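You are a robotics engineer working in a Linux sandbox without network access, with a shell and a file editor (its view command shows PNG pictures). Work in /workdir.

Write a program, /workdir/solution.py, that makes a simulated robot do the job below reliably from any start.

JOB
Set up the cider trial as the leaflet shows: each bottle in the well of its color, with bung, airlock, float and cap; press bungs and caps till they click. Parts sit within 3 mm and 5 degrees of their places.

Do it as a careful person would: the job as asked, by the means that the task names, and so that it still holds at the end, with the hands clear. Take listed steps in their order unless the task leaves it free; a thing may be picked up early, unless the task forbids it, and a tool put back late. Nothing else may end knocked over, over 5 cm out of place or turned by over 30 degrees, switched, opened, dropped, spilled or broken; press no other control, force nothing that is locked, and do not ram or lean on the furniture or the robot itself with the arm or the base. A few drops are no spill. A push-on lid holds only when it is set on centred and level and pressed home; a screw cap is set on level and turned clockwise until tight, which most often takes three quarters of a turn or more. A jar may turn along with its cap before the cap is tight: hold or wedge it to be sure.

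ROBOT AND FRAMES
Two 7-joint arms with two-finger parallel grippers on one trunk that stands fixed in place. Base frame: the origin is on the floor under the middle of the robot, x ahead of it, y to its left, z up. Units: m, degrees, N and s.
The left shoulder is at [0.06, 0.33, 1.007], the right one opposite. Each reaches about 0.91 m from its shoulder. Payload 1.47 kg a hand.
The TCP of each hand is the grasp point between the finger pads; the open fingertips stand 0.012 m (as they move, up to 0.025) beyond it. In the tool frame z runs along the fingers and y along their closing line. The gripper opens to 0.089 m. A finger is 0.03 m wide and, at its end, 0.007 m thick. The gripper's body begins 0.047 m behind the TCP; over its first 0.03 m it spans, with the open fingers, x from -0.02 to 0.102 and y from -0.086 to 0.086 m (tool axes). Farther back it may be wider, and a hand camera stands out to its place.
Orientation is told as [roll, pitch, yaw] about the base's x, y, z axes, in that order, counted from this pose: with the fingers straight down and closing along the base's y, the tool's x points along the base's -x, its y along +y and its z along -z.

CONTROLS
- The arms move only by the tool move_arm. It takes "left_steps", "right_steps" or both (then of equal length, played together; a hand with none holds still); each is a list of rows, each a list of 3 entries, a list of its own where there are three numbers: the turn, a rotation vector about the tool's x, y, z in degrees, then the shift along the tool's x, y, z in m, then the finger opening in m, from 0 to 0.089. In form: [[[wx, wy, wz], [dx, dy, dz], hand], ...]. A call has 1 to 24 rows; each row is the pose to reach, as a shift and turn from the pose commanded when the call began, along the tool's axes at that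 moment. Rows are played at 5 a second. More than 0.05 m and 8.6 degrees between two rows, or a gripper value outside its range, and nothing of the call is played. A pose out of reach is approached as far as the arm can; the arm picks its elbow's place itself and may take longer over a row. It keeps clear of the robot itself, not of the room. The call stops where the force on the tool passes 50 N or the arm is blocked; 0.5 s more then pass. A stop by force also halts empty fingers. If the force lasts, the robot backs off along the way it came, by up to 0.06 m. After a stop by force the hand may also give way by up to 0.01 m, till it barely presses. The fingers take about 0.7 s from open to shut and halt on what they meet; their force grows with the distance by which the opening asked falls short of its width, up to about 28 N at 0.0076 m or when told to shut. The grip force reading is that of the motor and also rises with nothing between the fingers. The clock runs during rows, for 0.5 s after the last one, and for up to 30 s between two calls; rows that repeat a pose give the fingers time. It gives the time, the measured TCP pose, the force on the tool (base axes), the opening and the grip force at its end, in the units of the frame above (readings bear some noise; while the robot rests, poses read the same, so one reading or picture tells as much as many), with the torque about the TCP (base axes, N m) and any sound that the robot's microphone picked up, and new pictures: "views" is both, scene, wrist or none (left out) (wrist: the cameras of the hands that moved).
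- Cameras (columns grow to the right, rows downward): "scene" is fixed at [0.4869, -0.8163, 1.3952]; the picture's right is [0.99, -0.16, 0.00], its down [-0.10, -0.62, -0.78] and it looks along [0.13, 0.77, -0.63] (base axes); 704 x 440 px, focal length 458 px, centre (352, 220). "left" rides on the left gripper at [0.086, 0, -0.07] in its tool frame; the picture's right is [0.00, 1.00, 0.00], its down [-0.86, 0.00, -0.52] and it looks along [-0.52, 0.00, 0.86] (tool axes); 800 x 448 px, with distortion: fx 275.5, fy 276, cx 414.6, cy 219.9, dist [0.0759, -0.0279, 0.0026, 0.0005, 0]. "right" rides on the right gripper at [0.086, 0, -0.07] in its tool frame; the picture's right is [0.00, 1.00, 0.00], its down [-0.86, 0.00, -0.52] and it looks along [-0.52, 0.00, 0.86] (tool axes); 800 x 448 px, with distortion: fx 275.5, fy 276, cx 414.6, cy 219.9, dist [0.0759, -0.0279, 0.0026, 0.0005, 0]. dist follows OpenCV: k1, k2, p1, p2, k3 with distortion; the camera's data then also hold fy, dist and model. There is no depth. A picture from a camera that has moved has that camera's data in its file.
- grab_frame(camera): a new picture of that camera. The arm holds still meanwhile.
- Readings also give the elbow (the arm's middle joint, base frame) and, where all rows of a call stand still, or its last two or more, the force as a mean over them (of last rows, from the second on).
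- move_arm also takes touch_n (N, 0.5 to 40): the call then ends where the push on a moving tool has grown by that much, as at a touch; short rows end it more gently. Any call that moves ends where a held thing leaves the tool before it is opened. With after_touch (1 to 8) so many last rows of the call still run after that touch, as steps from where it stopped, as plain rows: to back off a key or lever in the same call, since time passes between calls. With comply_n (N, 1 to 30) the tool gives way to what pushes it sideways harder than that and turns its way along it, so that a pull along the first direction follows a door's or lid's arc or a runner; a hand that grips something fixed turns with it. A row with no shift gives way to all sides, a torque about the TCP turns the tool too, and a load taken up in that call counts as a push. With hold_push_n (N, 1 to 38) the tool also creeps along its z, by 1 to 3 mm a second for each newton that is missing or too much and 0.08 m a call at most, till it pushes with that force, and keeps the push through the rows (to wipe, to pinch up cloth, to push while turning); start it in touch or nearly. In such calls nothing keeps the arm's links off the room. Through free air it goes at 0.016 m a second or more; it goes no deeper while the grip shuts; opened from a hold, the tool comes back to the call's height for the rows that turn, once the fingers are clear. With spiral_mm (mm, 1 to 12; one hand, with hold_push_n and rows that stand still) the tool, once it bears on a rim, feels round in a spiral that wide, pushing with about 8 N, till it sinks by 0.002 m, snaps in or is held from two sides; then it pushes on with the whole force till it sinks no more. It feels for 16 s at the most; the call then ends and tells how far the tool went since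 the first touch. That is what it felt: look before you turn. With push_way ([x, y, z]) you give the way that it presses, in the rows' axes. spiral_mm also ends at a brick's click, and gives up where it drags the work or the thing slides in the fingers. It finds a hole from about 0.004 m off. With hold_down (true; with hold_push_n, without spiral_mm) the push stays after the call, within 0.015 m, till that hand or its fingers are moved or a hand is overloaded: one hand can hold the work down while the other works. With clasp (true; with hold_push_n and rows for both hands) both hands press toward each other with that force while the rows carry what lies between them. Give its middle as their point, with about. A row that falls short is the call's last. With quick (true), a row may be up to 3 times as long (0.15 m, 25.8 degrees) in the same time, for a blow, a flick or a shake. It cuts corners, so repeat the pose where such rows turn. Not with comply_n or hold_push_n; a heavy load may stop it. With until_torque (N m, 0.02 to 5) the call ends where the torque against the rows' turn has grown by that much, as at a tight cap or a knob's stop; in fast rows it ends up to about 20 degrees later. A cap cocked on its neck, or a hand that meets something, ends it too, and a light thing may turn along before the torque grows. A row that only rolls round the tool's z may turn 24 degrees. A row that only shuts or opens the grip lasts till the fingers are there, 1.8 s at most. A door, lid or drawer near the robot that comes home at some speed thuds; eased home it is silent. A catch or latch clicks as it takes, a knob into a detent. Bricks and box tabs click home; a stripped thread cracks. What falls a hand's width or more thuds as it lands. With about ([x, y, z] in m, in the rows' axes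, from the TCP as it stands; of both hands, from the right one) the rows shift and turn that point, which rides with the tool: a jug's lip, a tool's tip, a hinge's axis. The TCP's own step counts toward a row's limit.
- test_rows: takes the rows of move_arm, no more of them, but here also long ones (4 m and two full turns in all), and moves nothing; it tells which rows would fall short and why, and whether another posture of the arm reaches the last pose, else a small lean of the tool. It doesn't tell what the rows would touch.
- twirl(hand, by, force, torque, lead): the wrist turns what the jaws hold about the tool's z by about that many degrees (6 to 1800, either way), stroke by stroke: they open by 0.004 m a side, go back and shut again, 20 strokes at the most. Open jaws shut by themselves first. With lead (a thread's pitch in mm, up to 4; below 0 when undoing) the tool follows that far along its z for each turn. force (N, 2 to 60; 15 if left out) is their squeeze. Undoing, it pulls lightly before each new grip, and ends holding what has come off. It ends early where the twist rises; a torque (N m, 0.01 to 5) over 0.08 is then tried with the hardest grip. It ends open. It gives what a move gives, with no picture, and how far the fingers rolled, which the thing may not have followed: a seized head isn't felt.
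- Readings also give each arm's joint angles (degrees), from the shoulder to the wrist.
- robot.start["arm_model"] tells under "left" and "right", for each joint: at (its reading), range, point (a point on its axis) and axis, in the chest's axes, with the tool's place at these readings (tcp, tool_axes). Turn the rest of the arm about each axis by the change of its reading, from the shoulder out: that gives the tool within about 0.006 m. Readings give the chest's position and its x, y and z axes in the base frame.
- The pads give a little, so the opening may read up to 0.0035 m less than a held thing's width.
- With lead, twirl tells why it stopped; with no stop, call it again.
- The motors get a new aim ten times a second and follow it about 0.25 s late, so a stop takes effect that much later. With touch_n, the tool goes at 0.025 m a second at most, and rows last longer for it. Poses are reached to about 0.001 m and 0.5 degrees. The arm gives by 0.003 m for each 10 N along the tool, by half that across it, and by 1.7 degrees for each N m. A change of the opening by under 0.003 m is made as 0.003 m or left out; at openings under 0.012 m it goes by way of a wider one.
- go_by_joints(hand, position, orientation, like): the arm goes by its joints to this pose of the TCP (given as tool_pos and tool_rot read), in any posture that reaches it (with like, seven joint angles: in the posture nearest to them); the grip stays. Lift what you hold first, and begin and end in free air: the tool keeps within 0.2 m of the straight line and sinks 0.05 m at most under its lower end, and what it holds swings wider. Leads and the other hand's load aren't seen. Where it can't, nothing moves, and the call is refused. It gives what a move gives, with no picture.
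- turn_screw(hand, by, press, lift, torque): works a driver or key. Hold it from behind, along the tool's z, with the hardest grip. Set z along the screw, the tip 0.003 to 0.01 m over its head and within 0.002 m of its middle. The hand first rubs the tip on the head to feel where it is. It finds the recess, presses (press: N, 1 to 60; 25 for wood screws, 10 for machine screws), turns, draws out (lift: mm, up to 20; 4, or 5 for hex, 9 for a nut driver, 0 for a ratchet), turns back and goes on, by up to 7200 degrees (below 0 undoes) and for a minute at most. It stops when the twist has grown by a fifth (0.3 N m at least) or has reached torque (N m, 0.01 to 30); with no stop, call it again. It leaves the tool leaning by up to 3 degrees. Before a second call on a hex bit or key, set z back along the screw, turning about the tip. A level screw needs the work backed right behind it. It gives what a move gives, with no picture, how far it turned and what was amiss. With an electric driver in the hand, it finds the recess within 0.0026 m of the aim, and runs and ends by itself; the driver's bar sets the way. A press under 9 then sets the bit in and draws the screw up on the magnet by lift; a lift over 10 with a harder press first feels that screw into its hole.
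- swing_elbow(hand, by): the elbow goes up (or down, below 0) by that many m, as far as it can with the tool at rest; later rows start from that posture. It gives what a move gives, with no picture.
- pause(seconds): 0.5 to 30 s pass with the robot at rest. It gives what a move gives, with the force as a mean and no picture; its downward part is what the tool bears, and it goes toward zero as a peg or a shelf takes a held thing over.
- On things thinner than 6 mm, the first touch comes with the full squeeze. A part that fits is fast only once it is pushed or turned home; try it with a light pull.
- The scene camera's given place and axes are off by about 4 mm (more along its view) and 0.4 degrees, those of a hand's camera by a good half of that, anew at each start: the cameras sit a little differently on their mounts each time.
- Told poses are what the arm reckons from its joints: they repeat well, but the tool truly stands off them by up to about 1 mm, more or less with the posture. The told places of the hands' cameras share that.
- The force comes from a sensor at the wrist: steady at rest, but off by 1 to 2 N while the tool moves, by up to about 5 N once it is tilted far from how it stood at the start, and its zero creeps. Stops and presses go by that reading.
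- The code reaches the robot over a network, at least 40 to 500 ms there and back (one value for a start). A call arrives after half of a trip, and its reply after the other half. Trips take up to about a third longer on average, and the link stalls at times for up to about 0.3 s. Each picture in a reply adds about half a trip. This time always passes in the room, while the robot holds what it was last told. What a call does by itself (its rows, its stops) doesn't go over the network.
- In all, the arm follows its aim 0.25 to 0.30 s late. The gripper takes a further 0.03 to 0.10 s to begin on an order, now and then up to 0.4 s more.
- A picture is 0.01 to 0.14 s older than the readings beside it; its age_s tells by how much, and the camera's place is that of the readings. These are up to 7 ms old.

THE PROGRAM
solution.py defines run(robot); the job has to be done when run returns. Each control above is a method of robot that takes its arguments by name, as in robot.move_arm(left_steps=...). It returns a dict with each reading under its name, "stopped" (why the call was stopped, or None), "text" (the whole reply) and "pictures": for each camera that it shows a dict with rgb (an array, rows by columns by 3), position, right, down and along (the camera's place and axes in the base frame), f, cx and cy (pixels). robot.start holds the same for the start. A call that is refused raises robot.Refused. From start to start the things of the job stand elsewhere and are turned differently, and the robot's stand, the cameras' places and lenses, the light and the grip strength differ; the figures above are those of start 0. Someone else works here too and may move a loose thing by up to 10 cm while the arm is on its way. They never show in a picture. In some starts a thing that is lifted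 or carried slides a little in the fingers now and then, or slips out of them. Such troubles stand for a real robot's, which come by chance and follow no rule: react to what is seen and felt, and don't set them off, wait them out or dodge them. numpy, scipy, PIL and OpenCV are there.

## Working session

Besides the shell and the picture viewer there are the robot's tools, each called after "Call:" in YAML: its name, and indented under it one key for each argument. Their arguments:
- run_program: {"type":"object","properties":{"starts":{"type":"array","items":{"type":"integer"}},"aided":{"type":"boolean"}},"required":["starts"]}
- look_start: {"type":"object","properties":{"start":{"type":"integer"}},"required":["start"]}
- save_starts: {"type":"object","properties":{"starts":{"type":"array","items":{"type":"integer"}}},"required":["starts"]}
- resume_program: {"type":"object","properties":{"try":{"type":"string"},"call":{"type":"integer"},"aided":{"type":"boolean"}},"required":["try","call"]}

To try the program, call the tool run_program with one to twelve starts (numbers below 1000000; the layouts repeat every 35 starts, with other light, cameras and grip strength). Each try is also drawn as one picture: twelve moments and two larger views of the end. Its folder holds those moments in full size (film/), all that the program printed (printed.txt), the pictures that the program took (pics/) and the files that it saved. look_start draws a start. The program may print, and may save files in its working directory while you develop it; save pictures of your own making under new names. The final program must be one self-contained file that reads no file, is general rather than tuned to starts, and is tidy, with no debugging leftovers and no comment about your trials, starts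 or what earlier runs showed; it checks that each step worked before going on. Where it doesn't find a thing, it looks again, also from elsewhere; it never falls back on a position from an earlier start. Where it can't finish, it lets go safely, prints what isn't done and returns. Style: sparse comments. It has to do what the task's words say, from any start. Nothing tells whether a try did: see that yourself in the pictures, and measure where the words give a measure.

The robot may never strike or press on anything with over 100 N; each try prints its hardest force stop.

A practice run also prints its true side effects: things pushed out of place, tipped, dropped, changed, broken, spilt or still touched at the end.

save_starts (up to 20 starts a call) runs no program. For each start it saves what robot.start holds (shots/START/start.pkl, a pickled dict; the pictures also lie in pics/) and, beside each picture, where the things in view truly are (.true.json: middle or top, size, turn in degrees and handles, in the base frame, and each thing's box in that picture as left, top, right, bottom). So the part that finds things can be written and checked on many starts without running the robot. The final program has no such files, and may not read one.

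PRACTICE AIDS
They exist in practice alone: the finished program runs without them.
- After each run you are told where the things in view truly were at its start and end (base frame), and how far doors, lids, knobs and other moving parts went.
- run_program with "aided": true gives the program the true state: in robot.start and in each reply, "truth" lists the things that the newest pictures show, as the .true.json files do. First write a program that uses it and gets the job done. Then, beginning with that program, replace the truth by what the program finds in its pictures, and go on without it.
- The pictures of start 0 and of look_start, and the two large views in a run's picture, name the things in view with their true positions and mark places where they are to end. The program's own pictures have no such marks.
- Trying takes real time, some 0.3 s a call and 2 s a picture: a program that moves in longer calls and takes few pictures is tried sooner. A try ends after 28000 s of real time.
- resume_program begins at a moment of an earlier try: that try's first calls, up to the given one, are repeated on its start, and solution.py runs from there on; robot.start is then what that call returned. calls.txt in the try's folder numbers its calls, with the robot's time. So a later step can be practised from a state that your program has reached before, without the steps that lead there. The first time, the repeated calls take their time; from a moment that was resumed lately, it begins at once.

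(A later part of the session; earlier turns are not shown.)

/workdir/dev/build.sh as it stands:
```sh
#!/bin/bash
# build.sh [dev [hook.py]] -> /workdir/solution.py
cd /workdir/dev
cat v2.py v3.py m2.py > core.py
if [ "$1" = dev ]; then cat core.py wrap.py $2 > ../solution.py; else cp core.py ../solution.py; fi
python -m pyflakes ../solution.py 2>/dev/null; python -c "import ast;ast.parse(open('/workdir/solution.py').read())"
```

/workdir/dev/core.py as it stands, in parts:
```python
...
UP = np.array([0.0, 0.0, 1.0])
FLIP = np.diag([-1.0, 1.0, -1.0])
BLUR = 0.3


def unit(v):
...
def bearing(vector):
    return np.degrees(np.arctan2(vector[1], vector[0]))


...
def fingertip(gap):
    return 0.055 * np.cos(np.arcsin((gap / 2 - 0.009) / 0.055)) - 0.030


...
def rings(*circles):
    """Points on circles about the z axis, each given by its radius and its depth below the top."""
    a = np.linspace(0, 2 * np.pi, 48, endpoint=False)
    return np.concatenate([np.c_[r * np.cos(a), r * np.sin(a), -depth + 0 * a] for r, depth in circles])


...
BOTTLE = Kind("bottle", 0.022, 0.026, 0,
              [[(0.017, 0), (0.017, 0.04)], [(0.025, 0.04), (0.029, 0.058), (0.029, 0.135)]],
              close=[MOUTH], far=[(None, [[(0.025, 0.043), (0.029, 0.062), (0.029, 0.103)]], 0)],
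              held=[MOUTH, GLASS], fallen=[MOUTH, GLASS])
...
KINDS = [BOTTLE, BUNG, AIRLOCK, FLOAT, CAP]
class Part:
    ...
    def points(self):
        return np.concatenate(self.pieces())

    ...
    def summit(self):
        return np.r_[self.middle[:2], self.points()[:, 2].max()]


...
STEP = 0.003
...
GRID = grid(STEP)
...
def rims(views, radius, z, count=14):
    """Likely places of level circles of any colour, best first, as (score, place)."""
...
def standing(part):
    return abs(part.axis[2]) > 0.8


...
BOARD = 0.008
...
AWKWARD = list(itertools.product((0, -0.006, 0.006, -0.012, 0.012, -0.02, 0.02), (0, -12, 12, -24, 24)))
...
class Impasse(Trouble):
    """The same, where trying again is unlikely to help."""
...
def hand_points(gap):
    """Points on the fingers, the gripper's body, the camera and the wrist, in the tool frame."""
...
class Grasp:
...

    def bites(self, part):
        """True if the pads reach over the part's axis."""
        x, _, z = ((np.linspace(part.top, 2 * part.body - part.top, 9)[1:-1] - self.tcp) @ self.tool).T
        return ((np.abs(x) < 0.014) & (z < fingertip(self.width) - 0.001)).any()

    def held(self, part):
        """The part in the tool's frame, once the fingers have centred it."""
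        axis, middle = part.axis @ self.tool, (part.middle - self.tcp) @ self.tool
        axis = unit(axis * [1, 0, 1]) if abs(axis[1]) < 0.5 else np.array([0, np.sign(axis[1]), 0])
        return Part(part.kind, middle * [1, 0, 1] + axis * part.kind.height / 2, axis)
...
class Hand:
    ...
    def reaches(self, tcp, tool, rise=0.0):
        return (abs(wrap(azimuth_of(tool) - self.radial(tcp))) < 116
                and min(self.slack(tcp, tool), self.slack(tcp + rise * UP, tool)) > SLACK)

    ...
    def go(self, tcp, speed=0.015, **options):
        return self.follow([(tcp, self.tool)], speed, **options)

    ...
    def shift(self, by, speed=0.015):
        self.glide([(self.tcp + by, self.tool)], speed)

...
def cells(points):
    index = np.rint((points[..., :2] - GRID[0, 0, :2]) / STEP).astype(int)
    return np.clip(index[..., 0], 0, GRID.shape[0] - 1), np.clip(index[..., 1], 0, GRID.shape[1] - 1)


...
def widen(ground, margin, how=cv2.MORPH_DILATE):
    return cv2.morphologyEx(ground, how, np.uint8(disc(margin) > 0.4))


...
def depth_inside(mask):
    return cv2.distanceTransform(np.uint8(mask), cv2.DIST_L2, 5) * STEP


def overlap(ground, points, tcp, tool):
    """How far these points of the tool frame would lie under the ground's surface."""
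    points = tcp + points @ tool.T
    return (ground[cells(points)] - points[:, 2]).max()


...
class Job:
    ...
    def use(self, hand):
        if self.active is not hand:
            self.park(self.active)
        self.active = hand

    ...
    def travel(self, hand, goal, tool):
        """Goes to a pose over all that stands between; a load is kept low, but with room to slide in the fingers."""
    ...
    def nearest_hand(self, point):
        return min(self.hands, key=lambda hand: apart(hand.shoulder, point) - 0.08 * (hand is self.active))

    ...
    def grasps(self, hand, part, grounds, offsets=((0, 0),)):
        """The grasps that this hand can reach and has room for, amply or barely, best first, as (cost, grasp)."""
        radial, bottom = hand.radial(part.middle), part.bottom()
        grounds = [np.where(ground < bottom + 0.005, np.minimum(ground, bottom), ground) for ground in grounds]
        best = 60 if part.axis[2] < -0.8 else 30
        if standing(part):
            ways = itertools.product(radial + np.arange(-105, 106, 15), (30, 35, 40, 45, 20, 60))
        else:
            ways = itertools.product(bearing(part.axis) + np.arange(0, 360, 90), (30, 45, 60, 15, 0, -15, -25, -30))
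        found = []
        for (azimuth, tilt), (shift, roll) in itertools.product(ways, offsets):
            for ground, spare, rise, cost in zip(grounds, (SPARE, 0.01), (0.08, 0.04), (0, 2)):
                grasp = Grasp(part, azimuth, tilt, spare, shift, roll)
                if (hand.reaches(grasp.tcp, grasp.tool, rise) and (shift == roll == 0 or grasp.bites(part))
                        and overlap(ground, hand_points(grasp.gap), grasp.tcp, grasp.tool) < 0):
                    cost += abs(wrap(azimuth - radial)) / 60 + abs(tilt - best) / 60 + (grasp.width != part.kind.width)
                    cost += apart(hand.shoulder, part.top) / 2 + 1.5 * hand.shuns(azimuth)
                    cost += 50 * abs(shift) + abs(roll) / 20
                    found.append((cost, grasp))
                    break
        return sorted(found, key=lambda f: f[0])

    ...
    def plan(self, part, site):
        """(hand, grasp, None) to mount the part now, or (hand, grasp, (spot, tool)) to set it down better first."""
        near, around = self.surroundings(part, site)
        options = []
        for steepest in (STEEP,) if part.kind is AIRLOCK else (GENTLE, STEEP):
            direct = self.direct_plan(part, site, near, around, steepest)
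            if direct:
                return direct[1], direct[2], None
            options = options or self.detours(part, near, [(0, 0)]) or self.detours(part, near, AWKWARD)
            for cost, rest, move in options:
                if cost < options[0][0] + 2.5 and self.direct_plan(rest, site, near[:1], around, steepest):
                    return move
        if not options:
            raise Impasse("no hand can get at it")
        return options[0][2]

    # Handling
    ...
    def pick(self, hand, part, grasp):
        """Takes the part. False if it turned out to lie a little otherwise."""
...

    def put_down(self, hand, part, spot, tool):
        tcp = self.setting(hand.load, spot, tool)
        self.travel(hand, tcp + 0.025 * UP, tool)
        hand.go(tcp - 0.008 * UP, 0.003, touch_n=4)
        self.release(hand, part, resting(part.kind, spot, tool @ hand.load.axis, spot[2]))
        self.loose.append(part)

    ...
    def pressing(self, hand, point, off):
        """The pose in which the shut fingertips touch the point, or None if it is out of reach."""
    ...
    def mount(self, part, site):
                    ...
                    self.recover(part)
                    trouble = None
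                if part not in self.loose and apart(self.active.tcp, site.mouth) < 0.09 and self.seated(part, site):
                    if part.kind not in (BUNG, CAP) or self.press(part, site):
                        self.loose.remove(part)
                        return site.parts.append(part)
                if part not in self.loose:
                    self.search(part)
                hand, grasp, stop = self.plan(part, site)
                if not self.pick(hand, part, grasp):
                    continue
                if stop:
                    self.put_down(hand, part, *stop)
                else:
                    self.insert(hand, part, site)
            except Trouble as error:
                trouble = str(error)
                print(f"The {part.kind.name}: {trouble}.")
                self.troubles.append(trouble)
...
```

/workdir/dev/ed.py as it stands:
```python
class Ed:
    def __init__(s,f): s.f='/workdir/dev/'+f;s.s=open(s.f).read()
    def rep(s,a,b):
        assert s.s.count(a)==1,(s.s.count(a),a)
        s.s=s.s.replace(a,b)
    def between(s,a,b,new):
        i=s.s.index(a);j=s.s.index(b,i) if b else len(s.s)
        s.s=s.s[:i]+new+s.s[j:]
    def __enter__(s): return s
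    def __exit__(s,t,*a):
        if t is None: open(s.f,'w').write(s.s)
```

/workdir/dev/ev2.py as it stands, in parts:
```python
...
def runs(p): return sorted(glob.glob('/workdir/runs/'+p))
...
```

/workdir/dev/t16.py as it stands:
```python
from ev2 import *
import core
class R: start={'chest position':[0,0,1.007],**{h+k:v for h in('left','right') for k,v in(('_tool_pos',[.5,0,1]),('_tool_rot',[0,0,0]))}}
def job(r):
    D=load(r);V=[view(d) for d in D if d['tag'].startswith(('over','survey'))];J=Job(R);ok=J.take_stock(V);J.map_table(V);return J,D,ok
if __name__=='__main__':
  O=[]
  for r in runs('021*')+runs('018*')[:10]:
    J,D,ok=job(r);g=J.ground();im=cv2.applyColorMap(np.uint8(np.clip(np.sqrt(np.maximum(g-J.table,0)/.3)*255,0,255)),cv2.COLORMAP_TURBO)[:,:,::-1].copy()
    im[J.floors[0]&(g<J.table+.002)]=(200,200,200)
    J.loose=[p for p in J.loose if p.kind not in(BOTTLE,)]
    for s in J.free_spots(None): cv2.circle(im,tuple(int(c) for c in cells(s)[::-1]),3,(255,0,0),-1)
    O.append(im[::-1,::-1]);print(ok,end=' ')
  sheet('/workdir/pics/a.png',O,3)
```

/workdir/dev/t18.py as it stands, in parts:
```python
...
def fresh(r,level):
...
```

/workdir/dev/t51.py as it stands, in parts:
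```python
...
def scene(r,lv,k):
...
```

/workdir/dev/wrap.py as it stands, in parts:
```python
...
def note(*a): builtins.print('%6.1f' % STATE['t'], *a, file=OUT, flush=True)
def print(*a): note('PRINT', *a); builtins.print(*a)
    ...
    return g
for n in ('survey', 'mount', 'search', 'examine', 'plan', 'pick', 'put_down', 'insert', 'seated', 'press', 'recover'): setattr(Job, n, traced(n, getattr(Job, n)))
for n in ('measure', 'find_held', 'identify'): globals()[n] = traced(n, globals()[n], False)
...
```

```bash
cd /workdir/dev; python t53.py | head -3; python lg.py 039_start57 309 315 right airlock; python lg.py 039_start57 333 338 right airlock;  python lg.py 039_start57 399 404 right airlock; grep -n "w79\|w42\|w28\|w12" ../runs/0{26,38,39}*/out.txt | grep ">pick" | cut -c9-170
```

```text
[ 0.76  -0.128  0.759] [-0.345  0.939  0.005] 0.9537572264671326 0.9924343165858038
[ 0.779 -0.18   0.759] [ 0.345 -0.939 -0.002] 0.7385908961296082 0.9934298550869151
[ 0.76  -0.128  0.759] [-0.345  0.938  0.005] 0.9534883499145508
310 777.8 [ 0.7498 -0.1303  0.7756] az36 t30 sl122 F [-0.3  0.4 -0.6] g 0.0888 [ 13  47   2  94  -8   6 -15] [0.758, -0.125, 0.756] 90  
312 780.4 [ 0.752  -0.1339  0.784 ] az35 t30 sl123 F [-2.8 -4.3  7.7] g 0.0608 [ 15  46   0  94  -8   6 -14] [0.764, -0.145, 0.756] 90  
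313 782.8 [ 0.7527 -0.134   0.784 ] az35 t30 sl123 F [-0.3  0.2 -0.9] g 0.0884 [ 14  46   0  94  -8   6 -14] [0.764, -0.145, 0.756] 90  
314 784.7 [ 0.7497 -0.1301  0.816 ] az35 t30 sl125 F [-0.3  0.4 -0.9] g 0.0884 [ 13  42   2  95  -8  10 -15] [0.764, -0.145, 0.756] 90  
333 840.0 [ 0.7641 -0.1438  0.7746] az23 t45 sl138 F [-0.8  0.4 -0.4] g 0.0884 [ 22  51 -10  99  -7 -16   0] [0.764, -0.145, 0.756] 90  
335 842.7 [ 0.7658 -0.1514  0.7836] az22 t46 sl141 F [-6.6 -7.8 10.8] g 0.0552 [ 24  50 -13  99  -6 -17   0] [0.772, -0.165, 0.756] 90  
336 845.2 [ 0.7657 -0.1517  0.7837] az22 t46 sl141 F [-0.4  0.2 -0.8] g 0.0888 [ 24  50 -12 100  -6 -17   0] [0.772, -0.165, 0.756] 90  
337 847.1 [ 0.7632 -0.1439  0.815 ] az23 t45 sl147 F [-0.6  0.3 -0.8] g 0.0888 [ 22  45 -10 101  -8 -13   0] [0.772, -0.165, 0.756] 90  
399 1019.1 [ 0.7597 -0.1394  0.7779] az21 t60 sl146 F [-0.3 -1.3  3.9] g 0.0888 [  6  57   8 101  -9 -37  -4] [0.77, -0.161, 0.76] 73  
401 1021.8 [ 0.7589 -0.1433  0.7822] az20 t60 sl149 F [-7.6 -6.2 10.6] g 0.0628 [  6  56   7 102  -7 -37  -4] [0.769, -0.151, 0.76] 72  
402 1024.0 [ 0.759  -0.1432  0.7823] az20 t60 sl149 F [ 0.   0.2 -0.5] g 0.0888 [  6  56   7 102  -7 -37  -4] [0.763, -0.147, 0.757] 90  
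403 1025.9 [ 0.7575 -0.1378  0.8139] az21 t60 sl158 F [-0.4  0.4 -0.5] g 0.0888 [  5  51   8 104  -9 -34  -3] [0.763, -0.147, 0.757] 90  
039_start50/out.txt:227: 847.5  >pick #323  right airlock[ 0.7695 -0.2342  0.7585][ 1.    0.05 -0.01] G(93,15,w79 s6 r-24)
039_start50/out.txt:246: 898.5  >pick #341  right airlock[ 0.777  -0.2333  0.7578][ 1.    0.06 -0.01] G(94,15,w79 s6 r-24)
039_start50/out.txt:299:1028.3  >pick #388  right airlock[ 0.7899 -0.2327  0.758 ][1.   0.05 0.  ] G(93,45,w79t)
039_start50/out.txt:366:1245.2  >pick #469  right float[ 0.7167 -0.3966  0.7614][ 0.49 -0.87 -0.02] G(29,30,w42)
039_start50/out.txt:434:1463.0  >pick #547  right float[ 0.7457 -0.3819  0.7606][ 0.32  0.95 -0.02] G(341,30,w42)
039_start56/out.txt:163: 449.2  >pick #246  right airlock[ 0.6929 -0.1746  0.7556][ 0.81 -0.58 -0.03] G(54,45,w79)
039_start57/out.txt:204: 757.8  >pick #306  right airlock[ 0.7363 -0.093   0.7586][-0.58  0.82 -0.  ] G(395,30,w79 s-12 r-12)
039_start57/out.txt:228: 820.2  >pick #329  right airlock[ 0.7501 -0.1087  0.7586][-0.39  0.92 -0.01] G(383,45,w79 s0 r-12)
039_start57/out.txt:252: 882.5  >pick #352  right airlock[ 0.7785 -0.1795  0.7591][ 0.34 -0.94 -0.  ] G(20,45,w79 s0 r-12)
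039_start57/out.txt:276: 944.7  >pick #375  right airlock[ 0.7777 -0.1756  0.7592][ 0.34 -0.94 -0.  ] G(20,60,w79t)
039_start57/out.txt:299:1000.6  >pick #395  right airlock[ 0.7765 -0.1722  0.7588][ 0.36 -0.93 -0.  ] G(21,60,w79t)
039_start57/out.txt:330:1065.5  >pick #423  right airlock[ 0.777  -0.1753  0.7603][ 0.36 -0.93  0.12] G(21,60,w79t)
039_start57/out.txt:335:1069.8  >pick #425  right airlock[ 0.772  -0.1606  0.7576][ 0.53 -0.85  0.03] G(32,60,w79t)
039_start57/out.txt:344:1079.4  >pick #431  right airlock[ 0.774  -0.1646  0.7608][ 0.54 -0.84  0.05] G(33,30,w79 s-6 r-12)
039_start58/out.txt:139: 464.2  >pick #217  right airlock[ 0.7619 -0.1323  0.7574][ 0.56 -0.83 -0.  ] G(34,45,w79t)
```

```bash
cd /workdir/dev; python - <<'E'
from ed import Ed
with Ed('m2.py') as e:
    e.rep('''        """True if the pads reach over the part's axis."""
        x, _, z = ((np.linspace(part.top, 2 * part.body - part.top, 9)[1:-1] - self.tcp) @ self.tool).T
        return ((np.abs(x) < 0.014) & (z < fingertip(self.width) - 0.001)).any()
''','''        """True if the pads reach over the part's axis or, where they close on its ends, well over both rims."""
        if self.width == part.kind.width:
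            targets, depth = np.linspace(part.top, 2 * part.body - part.top, 9)[None, 1:-1], 0.001
        else:
            targets, depth = part.points().reshape(-1, len(part.kind.shape[0]) // 2, 3)[[0, -1]], 0.008
        x, _, z = ((targets - self.tcp) @ self.tool).T
        return ((np.abs(x) < 0.014) & (z < fingertip(self.width) - depth)).any(0).all()
''')
E
cat v2.py v3.py m2.py > core.py; cat t51.py; python - <<'E'
from core import *
for k in KINDS: print(k.name,[len(s) for s in k.shape])
E
```

```text
from t18 import *
import sys,time,collections
from multiprocessing import Pool
def scene(r,lv,k):
    rng=np.random.default_rng(k*7+lv);J=fresh(r,lv);kind=KINDS[lv];site=J.sites[rng.integers(3)]
    part=[p for p in J.loose if p.kind is kind][rng.integers(3)];J.loose.remove(part);g=J.ground()
    def put(place,ax):
        floor=g[cells(place)];p=resting(kind,place,ax,floor);P=p.points()
        return p if floor<J.table+.01 and place[0]>.54 and (g[cells(P)]-P[:,2]).max()<.0005 else None
    while 1:
        place=part.top+rng.uniform(0,.7)*(site.mouth-part.top)+rng.normal(0,.02,3)
        mode=rng.choice(list({1:'LLIU',2:'L',3:'LLLI',4:'IIUU'}[lv]));a=rng.uniform(0,360);ax={'L':heading(a),'I':-UP,'U':UP}[mode]
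        p=put(place,ax)
        if not p: continue
        way=heading(a+90);hit=False
        for _ in range(int(rng.uniform(0,60))):
            q=put(place+.002*way,ax)
            if not q: hit=True;break
            p,place=q,place+.002*way
        break
    part.move(p);J.loose.append(part);return J,part,site,mode+'h'*hit
def trial(a):
    J,part,site,mode=scene(*a);kind=part.kind;p=Part(kind,part.top,part.axis);t0=time.time();log=[]
    for n in range(6):
        try: h,gr,stop=J.plan(part,site)
        except Trouble: return kind.name,mode,'nohand%d'%n,time.time()-t0,a,p.middle,p.axis,log
        log.append('%s%d'%(h.name[0],gr.tilt))
        if not stop: return kind.name,mode,n,time.time()-t0,a,p.middle,p.axis,log
        ax=stop[1]@gr.held(part).axis;part.move(resting(kind,stop[0],ax,stop[0][2]));log.append('%s%.0f'%(stop[0][:2],angle(ax,UP)))
    return kind.name,mode,'loop',time.time()-t0,a,p.middle,p.axis,log
if __name__=='__main__':
    RR=runs('023*')+runs('022*')
    for r in RR: fresh(r,0)
    jobs=pickle.load(open('/tmp/bad.pkl','rb')) if sys.argv[1]=='bad' else [(RR[k%len(RR)],lv,k) for lv in(1,2,3,4) for k in range(int(sys.argv[1]))]
    with Pool(2) as P: out=P.map(trial,jobs,1)
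    C=collections.defaultdict(collections.Counter)
    for o in out: C[o[0],str(o[1])][o[2]]+=1
    for k,c in sorted(C.items()): print(k,dict(c))
    print('max time',max(o[3] for o in out));bad=[o for o in out if isinstance(o[2],str)];print(len(bad),'of',len(out))
    if sys.argv[1]!='bad': pickle.dump([o[4] for o in bad],open('/tmp/bad.pkl','wb'))
    for o in bad[:20]: print(*o[:3],o[4][2],*o[5:7],*o[7])
bottle [96, 144]
bung [96, 96]
airlock [96, 96]
float [96]
cap [96]
```

```bash
cd /workdir/dev; python - <<'E'
from ed import Ed
with Ed('m2.py') as e:
    e.rep("part.points().reshape(-1, len(part.kind.shape[0]) // 2, 3)[[0, -1]]","part.points().reshape(-1, RING, 3)[[0, -1]]")
with Ed('v2.py') as e:
    e.rep("BLUR = 0.3\n","BLUR = 0.3\nRING = 48\n")
    e.rep("np.linspace(0, 2 * np.pi, 48, endpoint=False)","np.linspace(0, 2 * np.pi, RING, endpoint=False)")
E
cat v2.py v3.py m2.py > core.py; timeout 570 python t51.py 50
```

```text
('airlock', 'L') {0: 4, 1: 15}
('airlock', 'Lh') {1: 26, 'nohand0': 4, 0: 1}
('bung', 'I') {1: 12}
('bung', 'Ih') {1: 1}
('bung', 'L') {1: 14, 0: 2}
('bung', 'Lh') {1: 11, 0: 1}
('bung', 'U') {0: 6}
('bung', 'Uh') {0: 3}
('cap', 'I') {2: 19, 1: 2}
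('cap', 'Ih') {2: 5}
('cap', 'U') {0: 15}
('cap', 'Uh') {0: 6, 1: 2, 'nohand0': 1}
('float', 'I') {2: 7}
('float', 'Ih') {2: 12, 1: 1}
('float', 'L') {1: 13, 2: 2}
('float', 'Lh') {2: 4, 1: 9, 'nohand0': 2}
max time 9.652274370193481
7 of 200
airlock Lh nohand0 21 [ 0.798 -0.242  0.756] [-0.996 -0.094  0.   ]
airlock Lh nohand0 26 [ 0.764 -0.236  0.757] [0.995 0.102 0.   ]
airlock Lh nohand0 41 [ 0.65  -0.243  0.758] [-0.979  0.204  0.   ]
airlock Lh nohand0 48 [ 0.765 -0.244  0.758] [-1.     0.001  0.   ]
float Lh nohand0 17 [ 0.75  -0.227  0.754] [0.803 0.596 0.   ]
float Lh nohand0 31 [ 0.756 -0.096  0.752] [0.146 0.989 0.   ]
cap Uh nohand0 44 [ 0.782 -0.328  0.755] [0. 0. 1.]
```

```bash
cd /workdir/dev; python - <<'E'
from ed import Ed
with Ed('m2.py') as e:
    e.rep('''    def bites(self, part):
        """True if the pads reach over the part's axis or, where they close on its ends, well over both rims."""
        if self.width == part.kind.width:
            targets, depth = np.linspace(part.top, 2 * part.body - part.top, 9)[None, 1:-1], 0.001
        else:
            targets, depth = part.points().reshape(-1, RING, 3)[[0, -1]], 0.008
        x, _, z = ((targets - self.tcp) @ self.tool).T
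        return ((np.abs(x) < 0.014) & (z < fingertip(self.width) - depth)).any(0).all()
''','''    def bite(self, part):
        """How far the pads reach over the part's axis or, where they close on its ends, over both rims."""
        if self.width == part.kind.width:
            targets = np.linspace(part.top, 2 * part.body - part.top, 9)[None, 1:-1]
        else:
            targets = part.points().reshape(-1, RING, 3)[[0, -1]]
        x, _, z = ((targets - self.tcp) @ self.tool).T
        return ((np.abs(x) < 0.014) * (fingertip(self.width) - z)).max(0).min()
''')
    e.rep('''                if (hand.reaches(grasp.tcp, grasp.tool, rise) and (shift == roll == 0 or grasp.bites(part))
''','''                bite = grasp.bite(part) if shift or roll else np.inf
                if (bite > 0.001 and hand.reaches(grasp.tcp, grasp.tool, rise)
''')
    e.rep("cost += 50 * abs(shift) + abs(roll) / 20\n","cost += 50 * abs(shift) + abs(roll) / 20 + 0.01 / bite\n")
E
cat v2.py v3.py m2.py > core.py; timeout 570 python t51.py 50
```

```text
('airlock', 'L') {0: 4, 1: 15}
('airlock', 'Lh') {1: 26, 'nohand0': 4, 0: 1}
('bung', 'I') {1: 12}
('bung', 'Ih') {1: 1}
('bung', 'L') {1: 14, 0: 2}
('bung', 'Lh') {1: 11, 0: 1}
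('bung', 'U') {0: 6}
('bung', 'Uh') {0: 3}
('cap', 'I') {2: 19, 1: 2}
('cap', 'Ih') {2: 5}
('cap', 'U') {0: 15}
('cap', 'Uh') {0: 6, 1: 2, 'nohand0': 1}
('float', 'I') {2: 7}
('float', 'Ih') {2: 12, 1: 1}
('float', 'L') {1: 13, 2: 2}
('float', 'Lh') {2: 4, 1: 9, 'nohand0': 2}
max time 9.826168060302734
7 of 200
airlock Lh nohand0 21 [ 0.798 -0.242  0.756] [-0.996 -0.094  0.   ]
airlock Lh nohand0 26 [ 0.764 -0.236  0.757] [0.995 0.102 0.   ]
airlock Lh nohand0 41 [ 0.65  -0.243  0.758] [-0.979  0.204  0.   ]
airlock Lh nohand0 48 [ 0.765 -0.244  0.758] [-1.     0.001  0.   ]
float Lh nohand0 17 [ 0.75  -0.227  0.754] [0.803 0.596 0.   ]
float Lh nohand0 31 [ 0.756 -0.096  0.752] [0.146 0.989 0.   ]
cap Uh nohand0 44 [ 0.782 -0.328  0.755] [0. 0. 1.]
```

```bash
cd /workdir/dev; cat hook_gap.py; cat t18.py; for r in 50 56 57 58; do echo == $r; grep -n "DROP\|PRINT\| s-\?[0-9]* r-\?[0-9]*)" ../runs/039_start$r/out.txt | grep -v ">pick" | cut -c1-150; done
```

```text
import random
P_GAP = {'bottle': 0, 'bung': .15, 'airlock': .7, 'float': .7, 'cap': .35}
RNG = []
_mount = Job.mount
def awkward(s, part, site):
    """Lays the part down against an obstacle, where no plain grasp exists."""
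    rng, kind = RNG[0], part.kind
    near, _ = s.surroundings(part, site); hand = min(s.hands, key=lambda h: apart(h.shoulder, part.top))
    G = [g for _, g in s.grasps(hand, part, near[:1]) if g.tilt == (30 if kind in (AIRLOCK, CAP) else 45)]
    if not G: return
    g = near[1]
    for _ in range(300):
        place = part.top + rng.uniform(0, .7) * (site.mouth - part.top) + [rng.gauss(0, .02), rng.gauss(0, .02), 0]
        if g[cells(place)] > s.table + .01 or place[0] < .58: continue
        if min(apart(GRID[g > s.table + .02], place)) > .035: continue
        tool = aim(hand.radial(place) + rng.uniform(-100, 100), -30 if kind is not CAP else rng.choice([30, -30]))
        tcp = s.setting(G[0].held(part), np.r_[place[:2], s.table], tool)
        tcp = tcp + max(overlap(near[0], np.concatenate([hand_points(.06), G[0].held(part).points()]), tcp, tool) + .006, .01) * UP
        if hand.reaches(tcp, tool, .08) and tcp[2] < s.table + .085: break
    else: return
    if not s.pick(hand, part, G[0]): return
    s.travel(hand, tcp, tool); note('   DROP gap', kind.name, hand.tcp.round(3))
    hand.let_go(hand.width + .02); hand.go(hand.tcp + .06 * UP)
def mount(s, part, site):
    if not RNG: RNG.append(random.Random(int(s.robot.start['left_tool_pos'][0] * 1e4) + 3))
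    if part in s.loose and part.axis[2] > .99 and not s.troubles[:0] and RNG[0].random() < P_GAP[part.kind.name]:
        try: awkward(s, part, site)
        except Trouble as e:
            note('   HOOK', e); s.loose = [p for p in s.loose if p is not part]; s.recover(part)
    return _mount(s, part, site)
Job.mount = mount
print = lambda *a: note('PRINT', *a)
from t16 import *
import copy
def stage(J,level):
    """all sites filled up to level (count of parts)"""
    for k,kind in enumerate(KINDS[:level]):
        J.loose=[p for p in J.loose if p.kind is not kind]
        for s in J.sites: s.parts.append(s.home(kind))
    return J
_J={}
def fresh(r,level):
    if r not in _J:
        fn='/tmp/job_%s.pkl'%os.path.basename(r)
        if not os.path.exists(fn):
            J,D,ok=job(r);pickle.dump(dict(block=J.block,table=J.table,fixed=J.fixed,floors=J.floors,loose=[(p.kind.name,p.top) for p in J.loose],mouths=[s.mouth for s in J.sites]),open(fn,'wb'))
        _J[r]=pickle.load(open(fn,'rb'))
    d=_J[r];J=Job(R);J.block,J.table,J.fixed,J.floors=d['block'],d['table'],d['fixed'],d['floors']
    J.loose=[Part(KD[k],t) for k,t in d['loose']];J.sites=[Site(None,m) for m in d['mouths']]
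    return stage(J,level)
if __name__=='__main__':
  r=runs('023_start6')[0]
  for kind,lv in((FLOAT,3),(CAP,4),(AIRLOCK,2),(BUNG,1)):
    J=fresh(r,lv);site=J.sites[1];near=J.ground(.003);around=J.ground(.003,site.parts)
    for hand in J.hands:
        s=''
        for yaw in range(0,360,30):
            p=resting(kind,np.array([.6,-.1]),heading(yaw),J.table)
            G=[g for c,g in J.grasps(hand,p,near) if mountable(p,g.tool)]
            s+=' %d:%s'%(yaw,','.join('%d%s'%(g.tilt,'+' if J.delivery(hand,g.held(p),site,around) is not None else '-') for g in G))
        print(kind.name,hand.name,s)
    p=resting(kind,np.array([.6,-.1]),heading(60),J.table)
    for t in(-30,-25,-15):
        g=Grasp(p,60,t);P=g.tcp+hand_points(g.gap)@g.tool.T;i=P[:,2].argmin();print('   ',t,g.tcp,'lowest',P[i,2]-J.table,hand_points(g.gap)[i],hold_tilt(p,g.tool))
    p=resting(kind,np.array([.6,-.1]),-UP,J.table)
    for t in(45,60,65):
        g=Grasp(p,30,t);P=g.tcp+hand_points(g.gap)@g.tool.T;i=P[:,2].argmin();print('   inv',t,g.tcp,'lowest',P[i,2]-J.table,hand_points(g.gap)[i])
== 50
84: 340.0    DROP gap bung [0.719 0.092 0.809]
214: 819.5    DROP gap airlock [ 0.698 -0.282  0.821]
226: 847.5   =plan (right G(93,15,w79 s6 r-24) ([ 0.618 -0.111  0.741] R(21,30)))
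233: 872.2 PRINT The airlock: it is not where it was.
245: 898.5   =plan (right G(94,15,w79 s6 r-24) ([ 0.618 -0.111  0.741] R(21,30)))
252: 923.4 PRINT The airlock: it is not where it was.
264: 949.6 PRINT The airlock: no hand can get at it.
275: 981.3 PRINT The airlock: no hand can get at it.
355:1205.8    DROP gap float [ 0.682 -0.348  0.816]
423:1423.8    DROP gap float [ 0.741 -0.346  0.816]
484:1612.4    DROP gap cap [ 0.661 -0.251  0.813]
520:1713.1    DROP gap cap [ 0.692 -0.311  0.813]
545:1778.9 PRINT The cap: it is not where it was.
557:1817.1 PRINT The cap: it is not where it was.
593:1912.1    DROP gap cap [ 0.773 -0.315  0.813]
613:1955.8 PRINT The cap: it slipped out of the fingers.
== 56
17:  49.8 PRINT The bottle: it slipped out of the fingers.
150: 428.1    DROP gap airlock [ 0.59  -0.285  0.819]
217: 578.6    DROP gap airlock [ 0.754 -0.275  0.807]
229: 601.0   =plan (right G(-74,30,w33 s0 r12) ([ 0.612 -0.195  0.739] R(-7,19)))
266: 690.8    DROP gap float [ 0.625 -0.296  0.807]
331: 853.2    DROP gap float [ 0.741 -0.309  0.807]
422:1081.7    DROP gap cap [ 0.723 -0.299  0.814]
447:1137.2 PRINT The cap: it is not where it was.
== 57
141: 563.1    DROP gap airlock [ 0.621 -0.232  0.827]
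191: 731.3    DROP gap airlock [ 0.681 -0.237  0.827]
203: 757.8   =plan (right G(395,30,w79 s-12 r-12) ([ 0.672 -0.141  0.742] R(17,30)))
211: 782.8 PRINT The airlock: the fingers did not close on it.
227: 820.2   =plan (right G(383,45,w79 s0 r-12) ([ 0.672 -0.141  0.742] R(-4,30)))
235: 845.2 PRINT The airlock: the fingers did not close on it.
251: 882.5   =plan (right G(20,45,w79 s0 r-12) ([ 0.618 -0.108  0.742] R(64,30)))
259: 908.0 PRINT The airlock: the fingers did not close on it.
282: 962.1 PRINT The airlock: a finger met something.
306:1024.0 PRINT The airlock: the fingers did not close on it.
343:1079.4   =plan (right G(33,30,w79 s-6 r-12) ([ 0.672 -0.081  0.742] R(22,30)))
346:1086.5 PRINT The airlock: it is not where it was.
383:1199.7    DROP gap float [ 0.598 -0.292  0.807]
391:1226.3 PRINT The float: the arm did not get through.
466:1482.2    DROP gap float [ 0.717 -0.301  0.807]
480:1528.5 PRINT The float: it is not where it was.
589:1808.7    DROP gap cap [ 0.826 -0.262  0.816]
== 58
126: 440.2    DROP gap airlock [ 0.614 -0.27   0.822]
235: 689.2    DROP gap float [ 0.709 -0.216  0.816]
287: 826.2    DROP gap float [ 0.727 -0.346  0.816]
370:1158.6    DROP gap cap [ 0.631 -0.24   0.808]
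409:1313.0    DROP gap cap [ 0.691 -0.3    0.812]
418:1377.8   =plan (right G(-71,-30,w39 s0 r12) ([ 0.675 -0.378  0.75 ] R(-4,59)))
```

```bash
cd /workdir/dev; cp m2.py m2_040.py; python - <<'E'
from ed import Ed
with Ed('m2.py') as e:
    e.rep('''        """(hand, grasp, None) to mount the part now, or (hand, grasp, (spot, tool)) to set it down better first."""
''','''        """(hand, grasp, None) to mount the part now, (hand, grasp, (spot, tool)) to set it down first, or None."""
''')
    e.rep('''        if not options:
            raise Impasse("no hand can get at it")
        return options[0][2]
''','''        return options[0][2] if options else None
''')
    e.rep('''    def put_down(self, hand, part, spot, tool):
''','''    def drag(self, part):
        """Draws a small part that no grasp fits into the open, with the shut fingertips on its top."""
        ground, top = self.ground(without=[part]), part.summit()
        room = depth_inside((self.floors[0] | self.floors[1]) & (ground < self.table + BOARD + 0.004))
        way = max(map(heading, range(0, 360, 15)), key=lambda way: room[cells(top + np.outer([0.02, 0.04], way))].sum())
        hand = self.nearest_hand(top)
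        for off in (0, 30, -30, 60, -60, 90, -90) * (part.kind is not BOTTLE):
            pose = self.pressing(hand, top - 0.006 * way, off)
            if pose and overlap(ground, hand_points(0.0), pose[0] - 0.004 * UP, pose[1]) < 0:
                self.use(hand)
                hand.gap = 0.0
                self.travel(hand, pose[0] + 0.02 * UP, pose[1])
                hand.go(pose[0] - 0.012 * UP, 0.002, touch_n=3)
                hand.go(hand.tcp + 0.035 * way - 0.002 * UP, 0.002, touch_n=8)
                self.loose.remove(part)
                return hand.shift(0.03 * UP)
        raise Impasse("no hand can get at it")

    def put_down(self, hand, part, spot, tool):
''')
    e.rep('''                hand, grasp, stop = self.plan(part, site)
                if not self.pick(hand, part, grasp):
''','''                plan = self.plan(part, site)
                if not plan:
                    self.drag(part)
                    continue
                hand, grasp, stop = plan
                if not self.pick(hand, part, grasp):
''')
E
cat v2.py v3.py m2.py > core.py; python -m pyflakes core.py; awk 'length>120' core.py
sed -i "s/'seated', 'press', 'recover')/'seated', 'press', 'recover', 'drag')/" wrap.py
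cat > t55.py <<'E'
from t51 import *
import core
def trial(a):
    core.AWKWARD[:]=[(0,0)]
    J,part,site,mode=scene(*a);kind=part.kind
    if J.plan(part,site): return None
    ground, top = J.ground(without=[part]), part.summit()
    room = depth_inside((J.floors[0] | J.floors[1]) & (ground < J.table + BOARD + 0.004))
    way = max(map(heading, range(0, 360, 15)), key=lambda way: room[cells(top + np.outer([0.02, 0.04], way))].sum())
    hand=J.nearest_hand(top);ok=None
    for off in (0, 30, -30, 60, -60, 90, -90):
        pose = J.pressing(hand, top - 0.006 * way, off)
        if pose and overlap(ground, hand_points(0.0), pose[0] - 0.004 * UP, pose[1]) < 0: ok=off;break
    s='%s %s %s %s way %.0f off %s'%(kind.name,mode,part.middle,part.axis,bearing(way),ok)
    t=part.top
    for d in (.012,.02,.035):
        part.top=t+d*way;P=part.points();s+=' '+('X' if (ground[cells(P)]-P[:,2]).max()>.002 else '')+('ok' if J.plan(part,site) else 'no')
    return s
if __name__=='__main__':
    RR=runs('023*')+runs('022*')
    for r in RR: fresh(r,0)
    jobs=[(RR[k%len(RR)],lv,k) for lv in(1,2,3,4) for k in range(50)]
    with Pool(2) as P:
        for s in P.imap(trial,jobs):
            if s: print(s,flush=True)
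E
timeout 560 python t55.py
```

```text
bung L [0.807 0.065 0.757] [-0.884 -0.2    0.423] way 75 off 0 no no no
bung L [0.793 0.146 0.755] [-0.25  -0.871  0.423] way 30 off 0 ok ok ok
airlock Lh [ 0.67  -0.188  0.757] [ 0.862 -0.507  0.   ] way -165 off -30 ok ok ok
airlock Lh [ 0.631 -0.241  0.758] [-0.951  0.308  0.   ] way 105 off 0 ok ok ok
airlock Lh [ 0.792 -0.227  0.756] [-0.655  0.756  0.   ] way 150 off 0 no no ok
airlock L [ 0.736 -0.177  0.758] [ 0.271 -0.963  0.   ] way -165 off 0 ok ok ok
airlock L [ 0.727 -0.246  0.755] [-0.659 -0.752  0.   ] way 45 off 0 ok ok ok
airlock Lh [ 0.798 -0.242  0.756] [-0.996 -0.094  0.   ] way 135 off 0 no Xno Xno
airlock Lh [ 0.766 -0.188  0.757] [0.998 0.056 0.   ] way -75 off None no no ok
airlock Lh [ 0.755 -0.169  0.758] [0.839 0.544 0.   ] way -150 off 0 ok ok ok
airlock Lh [ 0.764 -0.236  0.757] [0.995 0.102 0.   ] way 0 off 30 no no no
airlock Lh [ 0.656 -0.193  0.758] [ 0.801 -0.598  0.   ] way 180 off -30 no ok ok
airlock Lh [ 0.682 -0.26   0.755] [-0.566  0.824  0.   ] way 30 off 0 no no no
airlock Lh [ 0.692 -0.24   0.758] [ 0.987 -0.16   0.   ] way 180 off 0 no Xok Xok
airlock L [ 0.798 -0.238  0.756] [-0.988  0.153  0.   ] way 150 off 0 no Xno ok
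airlock Lh [ 0.659 -0.201  0.758] [ 0.795 -0.606  0.   ] way -165 off None no no ok
airlock Lh [ 0.679 -0.197  0.757] [ 0.103 -0.995  0.   ] way 180 off -30 ok ok ok
airlock Lh [ 0.691 -0.198  0.757] [-0.223 -0.975  0.   ] way 165 off None ok ok ok
airlock Lh [ 0.65  -0.243  0.758] [-0.979  0.204  0.   ] way 105 off 0 no ok ok
airlock Lh [ 0.673 -0.227  0.758] [-0.829  0.56   0.   ] way 165 off 0 no ok ok
airlock Lh [ 0.765 -0.244  0.758] [-1.     0.001  0.   ] way 90 off 0 ok ok ok
float Lh [ 0.68  -0.335  0.762] [0.771 0.637 0.   ] way -120 off 0 ok ok ok
float L [ 0.802 -0.239  0.754] [1.    0.021 0.   ] way 90 off 0 no no ok
float Ih [ 0.855 -0.247  0.76 ] [-0. -0. -1.] way 135 off None ok ok ok
float Lh [ 0.75  -0.227  0.754] [0.803 0.596 0.   ] way 15 off 0 Xno no no
float Ih [ 0.715 -0.183  0.761] [-0. -0. -1.] way -90 off None ok ok ok
float Lh [ 0.786 -0.236  0.754] [-0.997  0.081  0.   ] way 45 off 0 no no no
float Lh [ 0.756 -0.096  0.752] [0.146 0.989 0.   ] way -45 off None no no no
float Lh [ 0.79  -0.32   0.761] [ 0.886 -0.463  0.   ] way -60 off 0 ok ok ok
float Lh [ 0.776 -0.314  0.76 ] [0.998 0.066 0.   ] way -120 off 0 no ok ok
cap Uh [ 0.742 -0.24   0.746] [0. 0. 1.] way 15 off 0 Xno Xno Xno
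cap I [ 0.79  -0.319  0.755] [-0. -0. -1.] way -120 off 0 ok ok ok
cap Uh [ 0.782 -0.328  0.755] [0. 0. 1.] way -105 off 0 ok ok ok
python3.13: No module named pyflakes
```

```bash
cd /workdir/dev; cat > t56.py <<'E'
from t51 import *
import core
def way_of(J,part,variant):
    ground, top = J.ground(without=[part]), part.summit()
    room = depth_inside((J.floors[0] | J.floors[1]) & (ground < J.table + BOARD + 0.004))
    if variant==0: ease=room
    else:
        ease=np.float32(np.minimum(room,.06)*(GRID[...,0]<.76))
        for _ in range(50): ease=np.maximum(ease,widen(ease,STEP)-.0005)*(room>.008)
        ease=ease+room*(.3 if variant==1 else 1)
    return max(map(heading, range(0, 360, 15)), key=lambda way: ease[cells(top + np.outer([0.01,0.02, 0.04], way))].sum())
def trial(a):
    core.AWKWARD[:]=[(0,0)]
    J,part,site,mode=scene(*a);kind=part.kind
    if J.plan(part,site): return None
    s='%s %s %s %s'%(kind.name,mode,part.middle,part.axis);t0=part.top;res=[]
    for variant in (0,1,2):
        part.top=t0;out='more';ground=J.ground(without=[part]);ws=[]
        for n in range(4):
            way=way_of(J,part,variant);top=part.summit();ok=None;ws.append(int(bearing(way)))
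            for hand in J.hands:
              for off in (0, 30, -30, 60, -60, 90, -90):
                pose = J.pressing(hand, top - 0.004 * way, off)
                if pose and overlap(ground, hand_points(0.0), pose[0] - 0.002 * UP, pose[1]) < 0: ok=off;break
            if ok is None: out='noroom';break
            along=way@part.axis*part.axis if not standing(part) else way
            step=.002*(along+.55*(way-along))*[1,1,0]
            for _ in range(17):
                P=part.points()+step;P0=part.points()
                if (ground[cells(P)]-P[:,2]).max()>max(.002,(ground[cells(P0)]-P0[:,2]).max()): break
                part.top=part.top+step
            if J.plan(part,site): out='ok%d'%n;break
        s+=' | %s %s'%(out,ws);res.append(out[:2])
    return s,res
if __name__=='__main__':
    RR=runs('023*')+runs('022*')
    for r in RR: fresh(r,0)
    jobs=[(RR[k%len(RR)],lv,k) for lv in(1,2,3,4) for k in range(50)];A=[]
    with Pool(2) as P:
        for s in P.imap(trial,jobs):
            if s:
                A.append(s[1])
                if set(s[1])!={'ok'}: print(s[0],flush=True)
    for v in range(3): print(collections.Counter(a[v] for a in A))
E
timeout 570 python t56.py
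```

```text
airlock Lh [ 0.67  -0.188  0.757] [ 0.862 -0.507  0.   ] | more [-165, -165, -165, -165] | more [-165, -165, -165, -165] | more [-165, -165, -165, -165]
airlock Lh [ 0.792 -0.227  0.756] [-0.655  0.756  0.   ] | more [150, 150, 150, 150] | more [150, 150, 150, 150] | more [150, 150, 150, 150]
airlock Lh [ 0.766 -0.188  0.757] [0.998 0.056 0.   ] | noroom [-75] | ok0 [-120] | ok0 [-120]
airlock Lh [ 0.764 -0.236  0.757] [0.995 0.102 0.   ] | more [14, 14, 14, 14] | noroom [180, 180] | noroom [180, 180]
airlock Lh [ 0.656 -0.193  0.758] [ 0.801 -0.598  0.   ] | more [180, 180, 180, 180] | more [180, 180, 180, 180] | more [180, 180, 180, 180]
airlock Lh [ 0.682 -0.26   0.755] [-0.566  0.824  0.   ] | more [29, 29, 29, 29] | more [29, 29, 29, 29] | more [29, 29, 29, 29]
airlock Lh [ 0.692 -0.24   0.758] [ 0.987 -0.16   0.   ] | ok0 [180] | more [165, 165, 165, 165] | more [165, 180, 180, 180]
airlock L [ 0.798 -0.238  0.756] [-0.988  0.153  0.   ] | more [150, 135, 135, 135] | more [150, 135, 135, 135] | more [150, 135, 135, 135]
airlock Lh [ 0.659 -0.201  0.758] [ 0.795 -0.606  0.   ] | ok0 [-165] | more [180, 180, 180, 180] | more [180, 180, 180, 180]
float Ih [ 0.855 -0.247  0.76 ] [-0. -0. -1.] | noroom [135] | noroom [135] | noroom [135]
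float Lh [ 0.75  -0.227  0.754] [0.803 0.596 0.   ] | more [14, 0, 0, 0] | more [165, 165, 165, 165] | more [165, 165, 165, 165]
float Ih [ 0.715 -0.183  0.761] [-0. -0. -1.] | noroom [-90] | noroom [-90] | noroom [-90]
float Lh [ 0.786 -0.236  0.754] [-0.997  0.081  0.   ] | more [45, 75, 90, 90] | ok0 [150] | more [45, 75, 90, -105]
float Lh [ 0.756 -0.096  0.752] [0.146 0.989 0.   ] | noroom [-30] | noroom [-59] | noroom [-45]
cap Uh [ 0.742 -0.24   0.746] [0. 0. 1.] | more [14, 14, 14, 14] | more [165, 165, 165, 165] | more [165, 165, 165, 165]
Counter({'ok': 20, 'mo': 9, 'no': 4})
Counter({'ok': 20, 'mo': 9, 'no': 4})
Counter({'ok': 19, 'mo': 10, 'no': 4})
```

```bash
cd /workdir/dev; python - <<'E'
from ed import Ed
with Ed('m2.py') as e:
    e.between('''    def drag(self, part):''','''    def put_down(self, hand, part, spot, tool):''','''    def way_out(self, point, ground):
        """The direction in which a small part gets from this point into the open soonest."""
        room = depth_inside((self.floors[0] | self.floors[1]) & (ground < self.table + BOARD + 0.004))
        ease = np.minimum(room, 0.06) * (GRID[..., 0] < 0.76)
        for _ in range(50):
            ease = np.maximum(ease, widen(ease, STEP) - 0.0005) * (room > 0.008)
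        return max(map(heading, range(0, 360, 15)),
                   key=lambda way: (ease + 0.3 * room)[cells(point + np.outer([0.01, 0.02, 0.04], way))].sum())

    def drag(self, part):
        """Draws a small part that no grasp fits away from what hems it in, with the shut fingertips on its top."""
        ground, top = self.ground(without=[part]), part.summit()
        hand, way = self.nearest_hand(top), self.way_out(top, ground)
        for off in (0, 30, -30, 60, -60, 90, -90):
            pose = self.pressing(hand, top - 0.004 * way, off)
            if part.kind is not BOTTLE and pose and overlap(ground, hand_points(0.0), *pose) < -0.002:
                self.use(hand)
                hand.gap = 0.0
                self.travel(hand, pose[0] + 0.02 * UP, pose[1])
                hand.go(pose[0] - 0.012 * UP, 0.002, touch_n=3)
                hand.go(hand.tcp + 0.035 * way - 0.002 * UP, 0.002, touch_n=8)
                self.loose.remove(part)
                return hand.shift(0.03 * UP)
        raise Impasse("no hand can get at it")

''')
E
grep -n "def put_down" m2.py; grep -n -A8 "def between" ed.py
cat hook_gap.py > hook_drag.py; cat >> hook_drag.py <<'E'
AWKWARD[:] = [(0, 0)]
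FORCE = [False]
_awk = awkward
def awkward(s, part, site):
    _awk(s, part, site); FORCE[0] = part not in s.loose
_plan = Job.plan
def plan(s, part, site):
    if FORCE[0]:
        FORCE[0] = False; note('   FORCED drag'); return None
    return _plan(s, part, site)
Job.plan = plan
E
./build.sh dev hook_drag.py; awk 'length>120' core.py
```

```text
714:    def put_down(self, hand, part, spot, tool):
6:    def between(s,a,b,new):
7-        i=s.s.index(a);j=s.s.index(b,i) if b else len(s.s)
8-        s.s=s.s[:i]+new+s.s[j:]
9-    def __enter__(s): return s
10-    def __exit__(s,t,*a):
11-        if t is None: open(s.f,'w').write(s.s)
```

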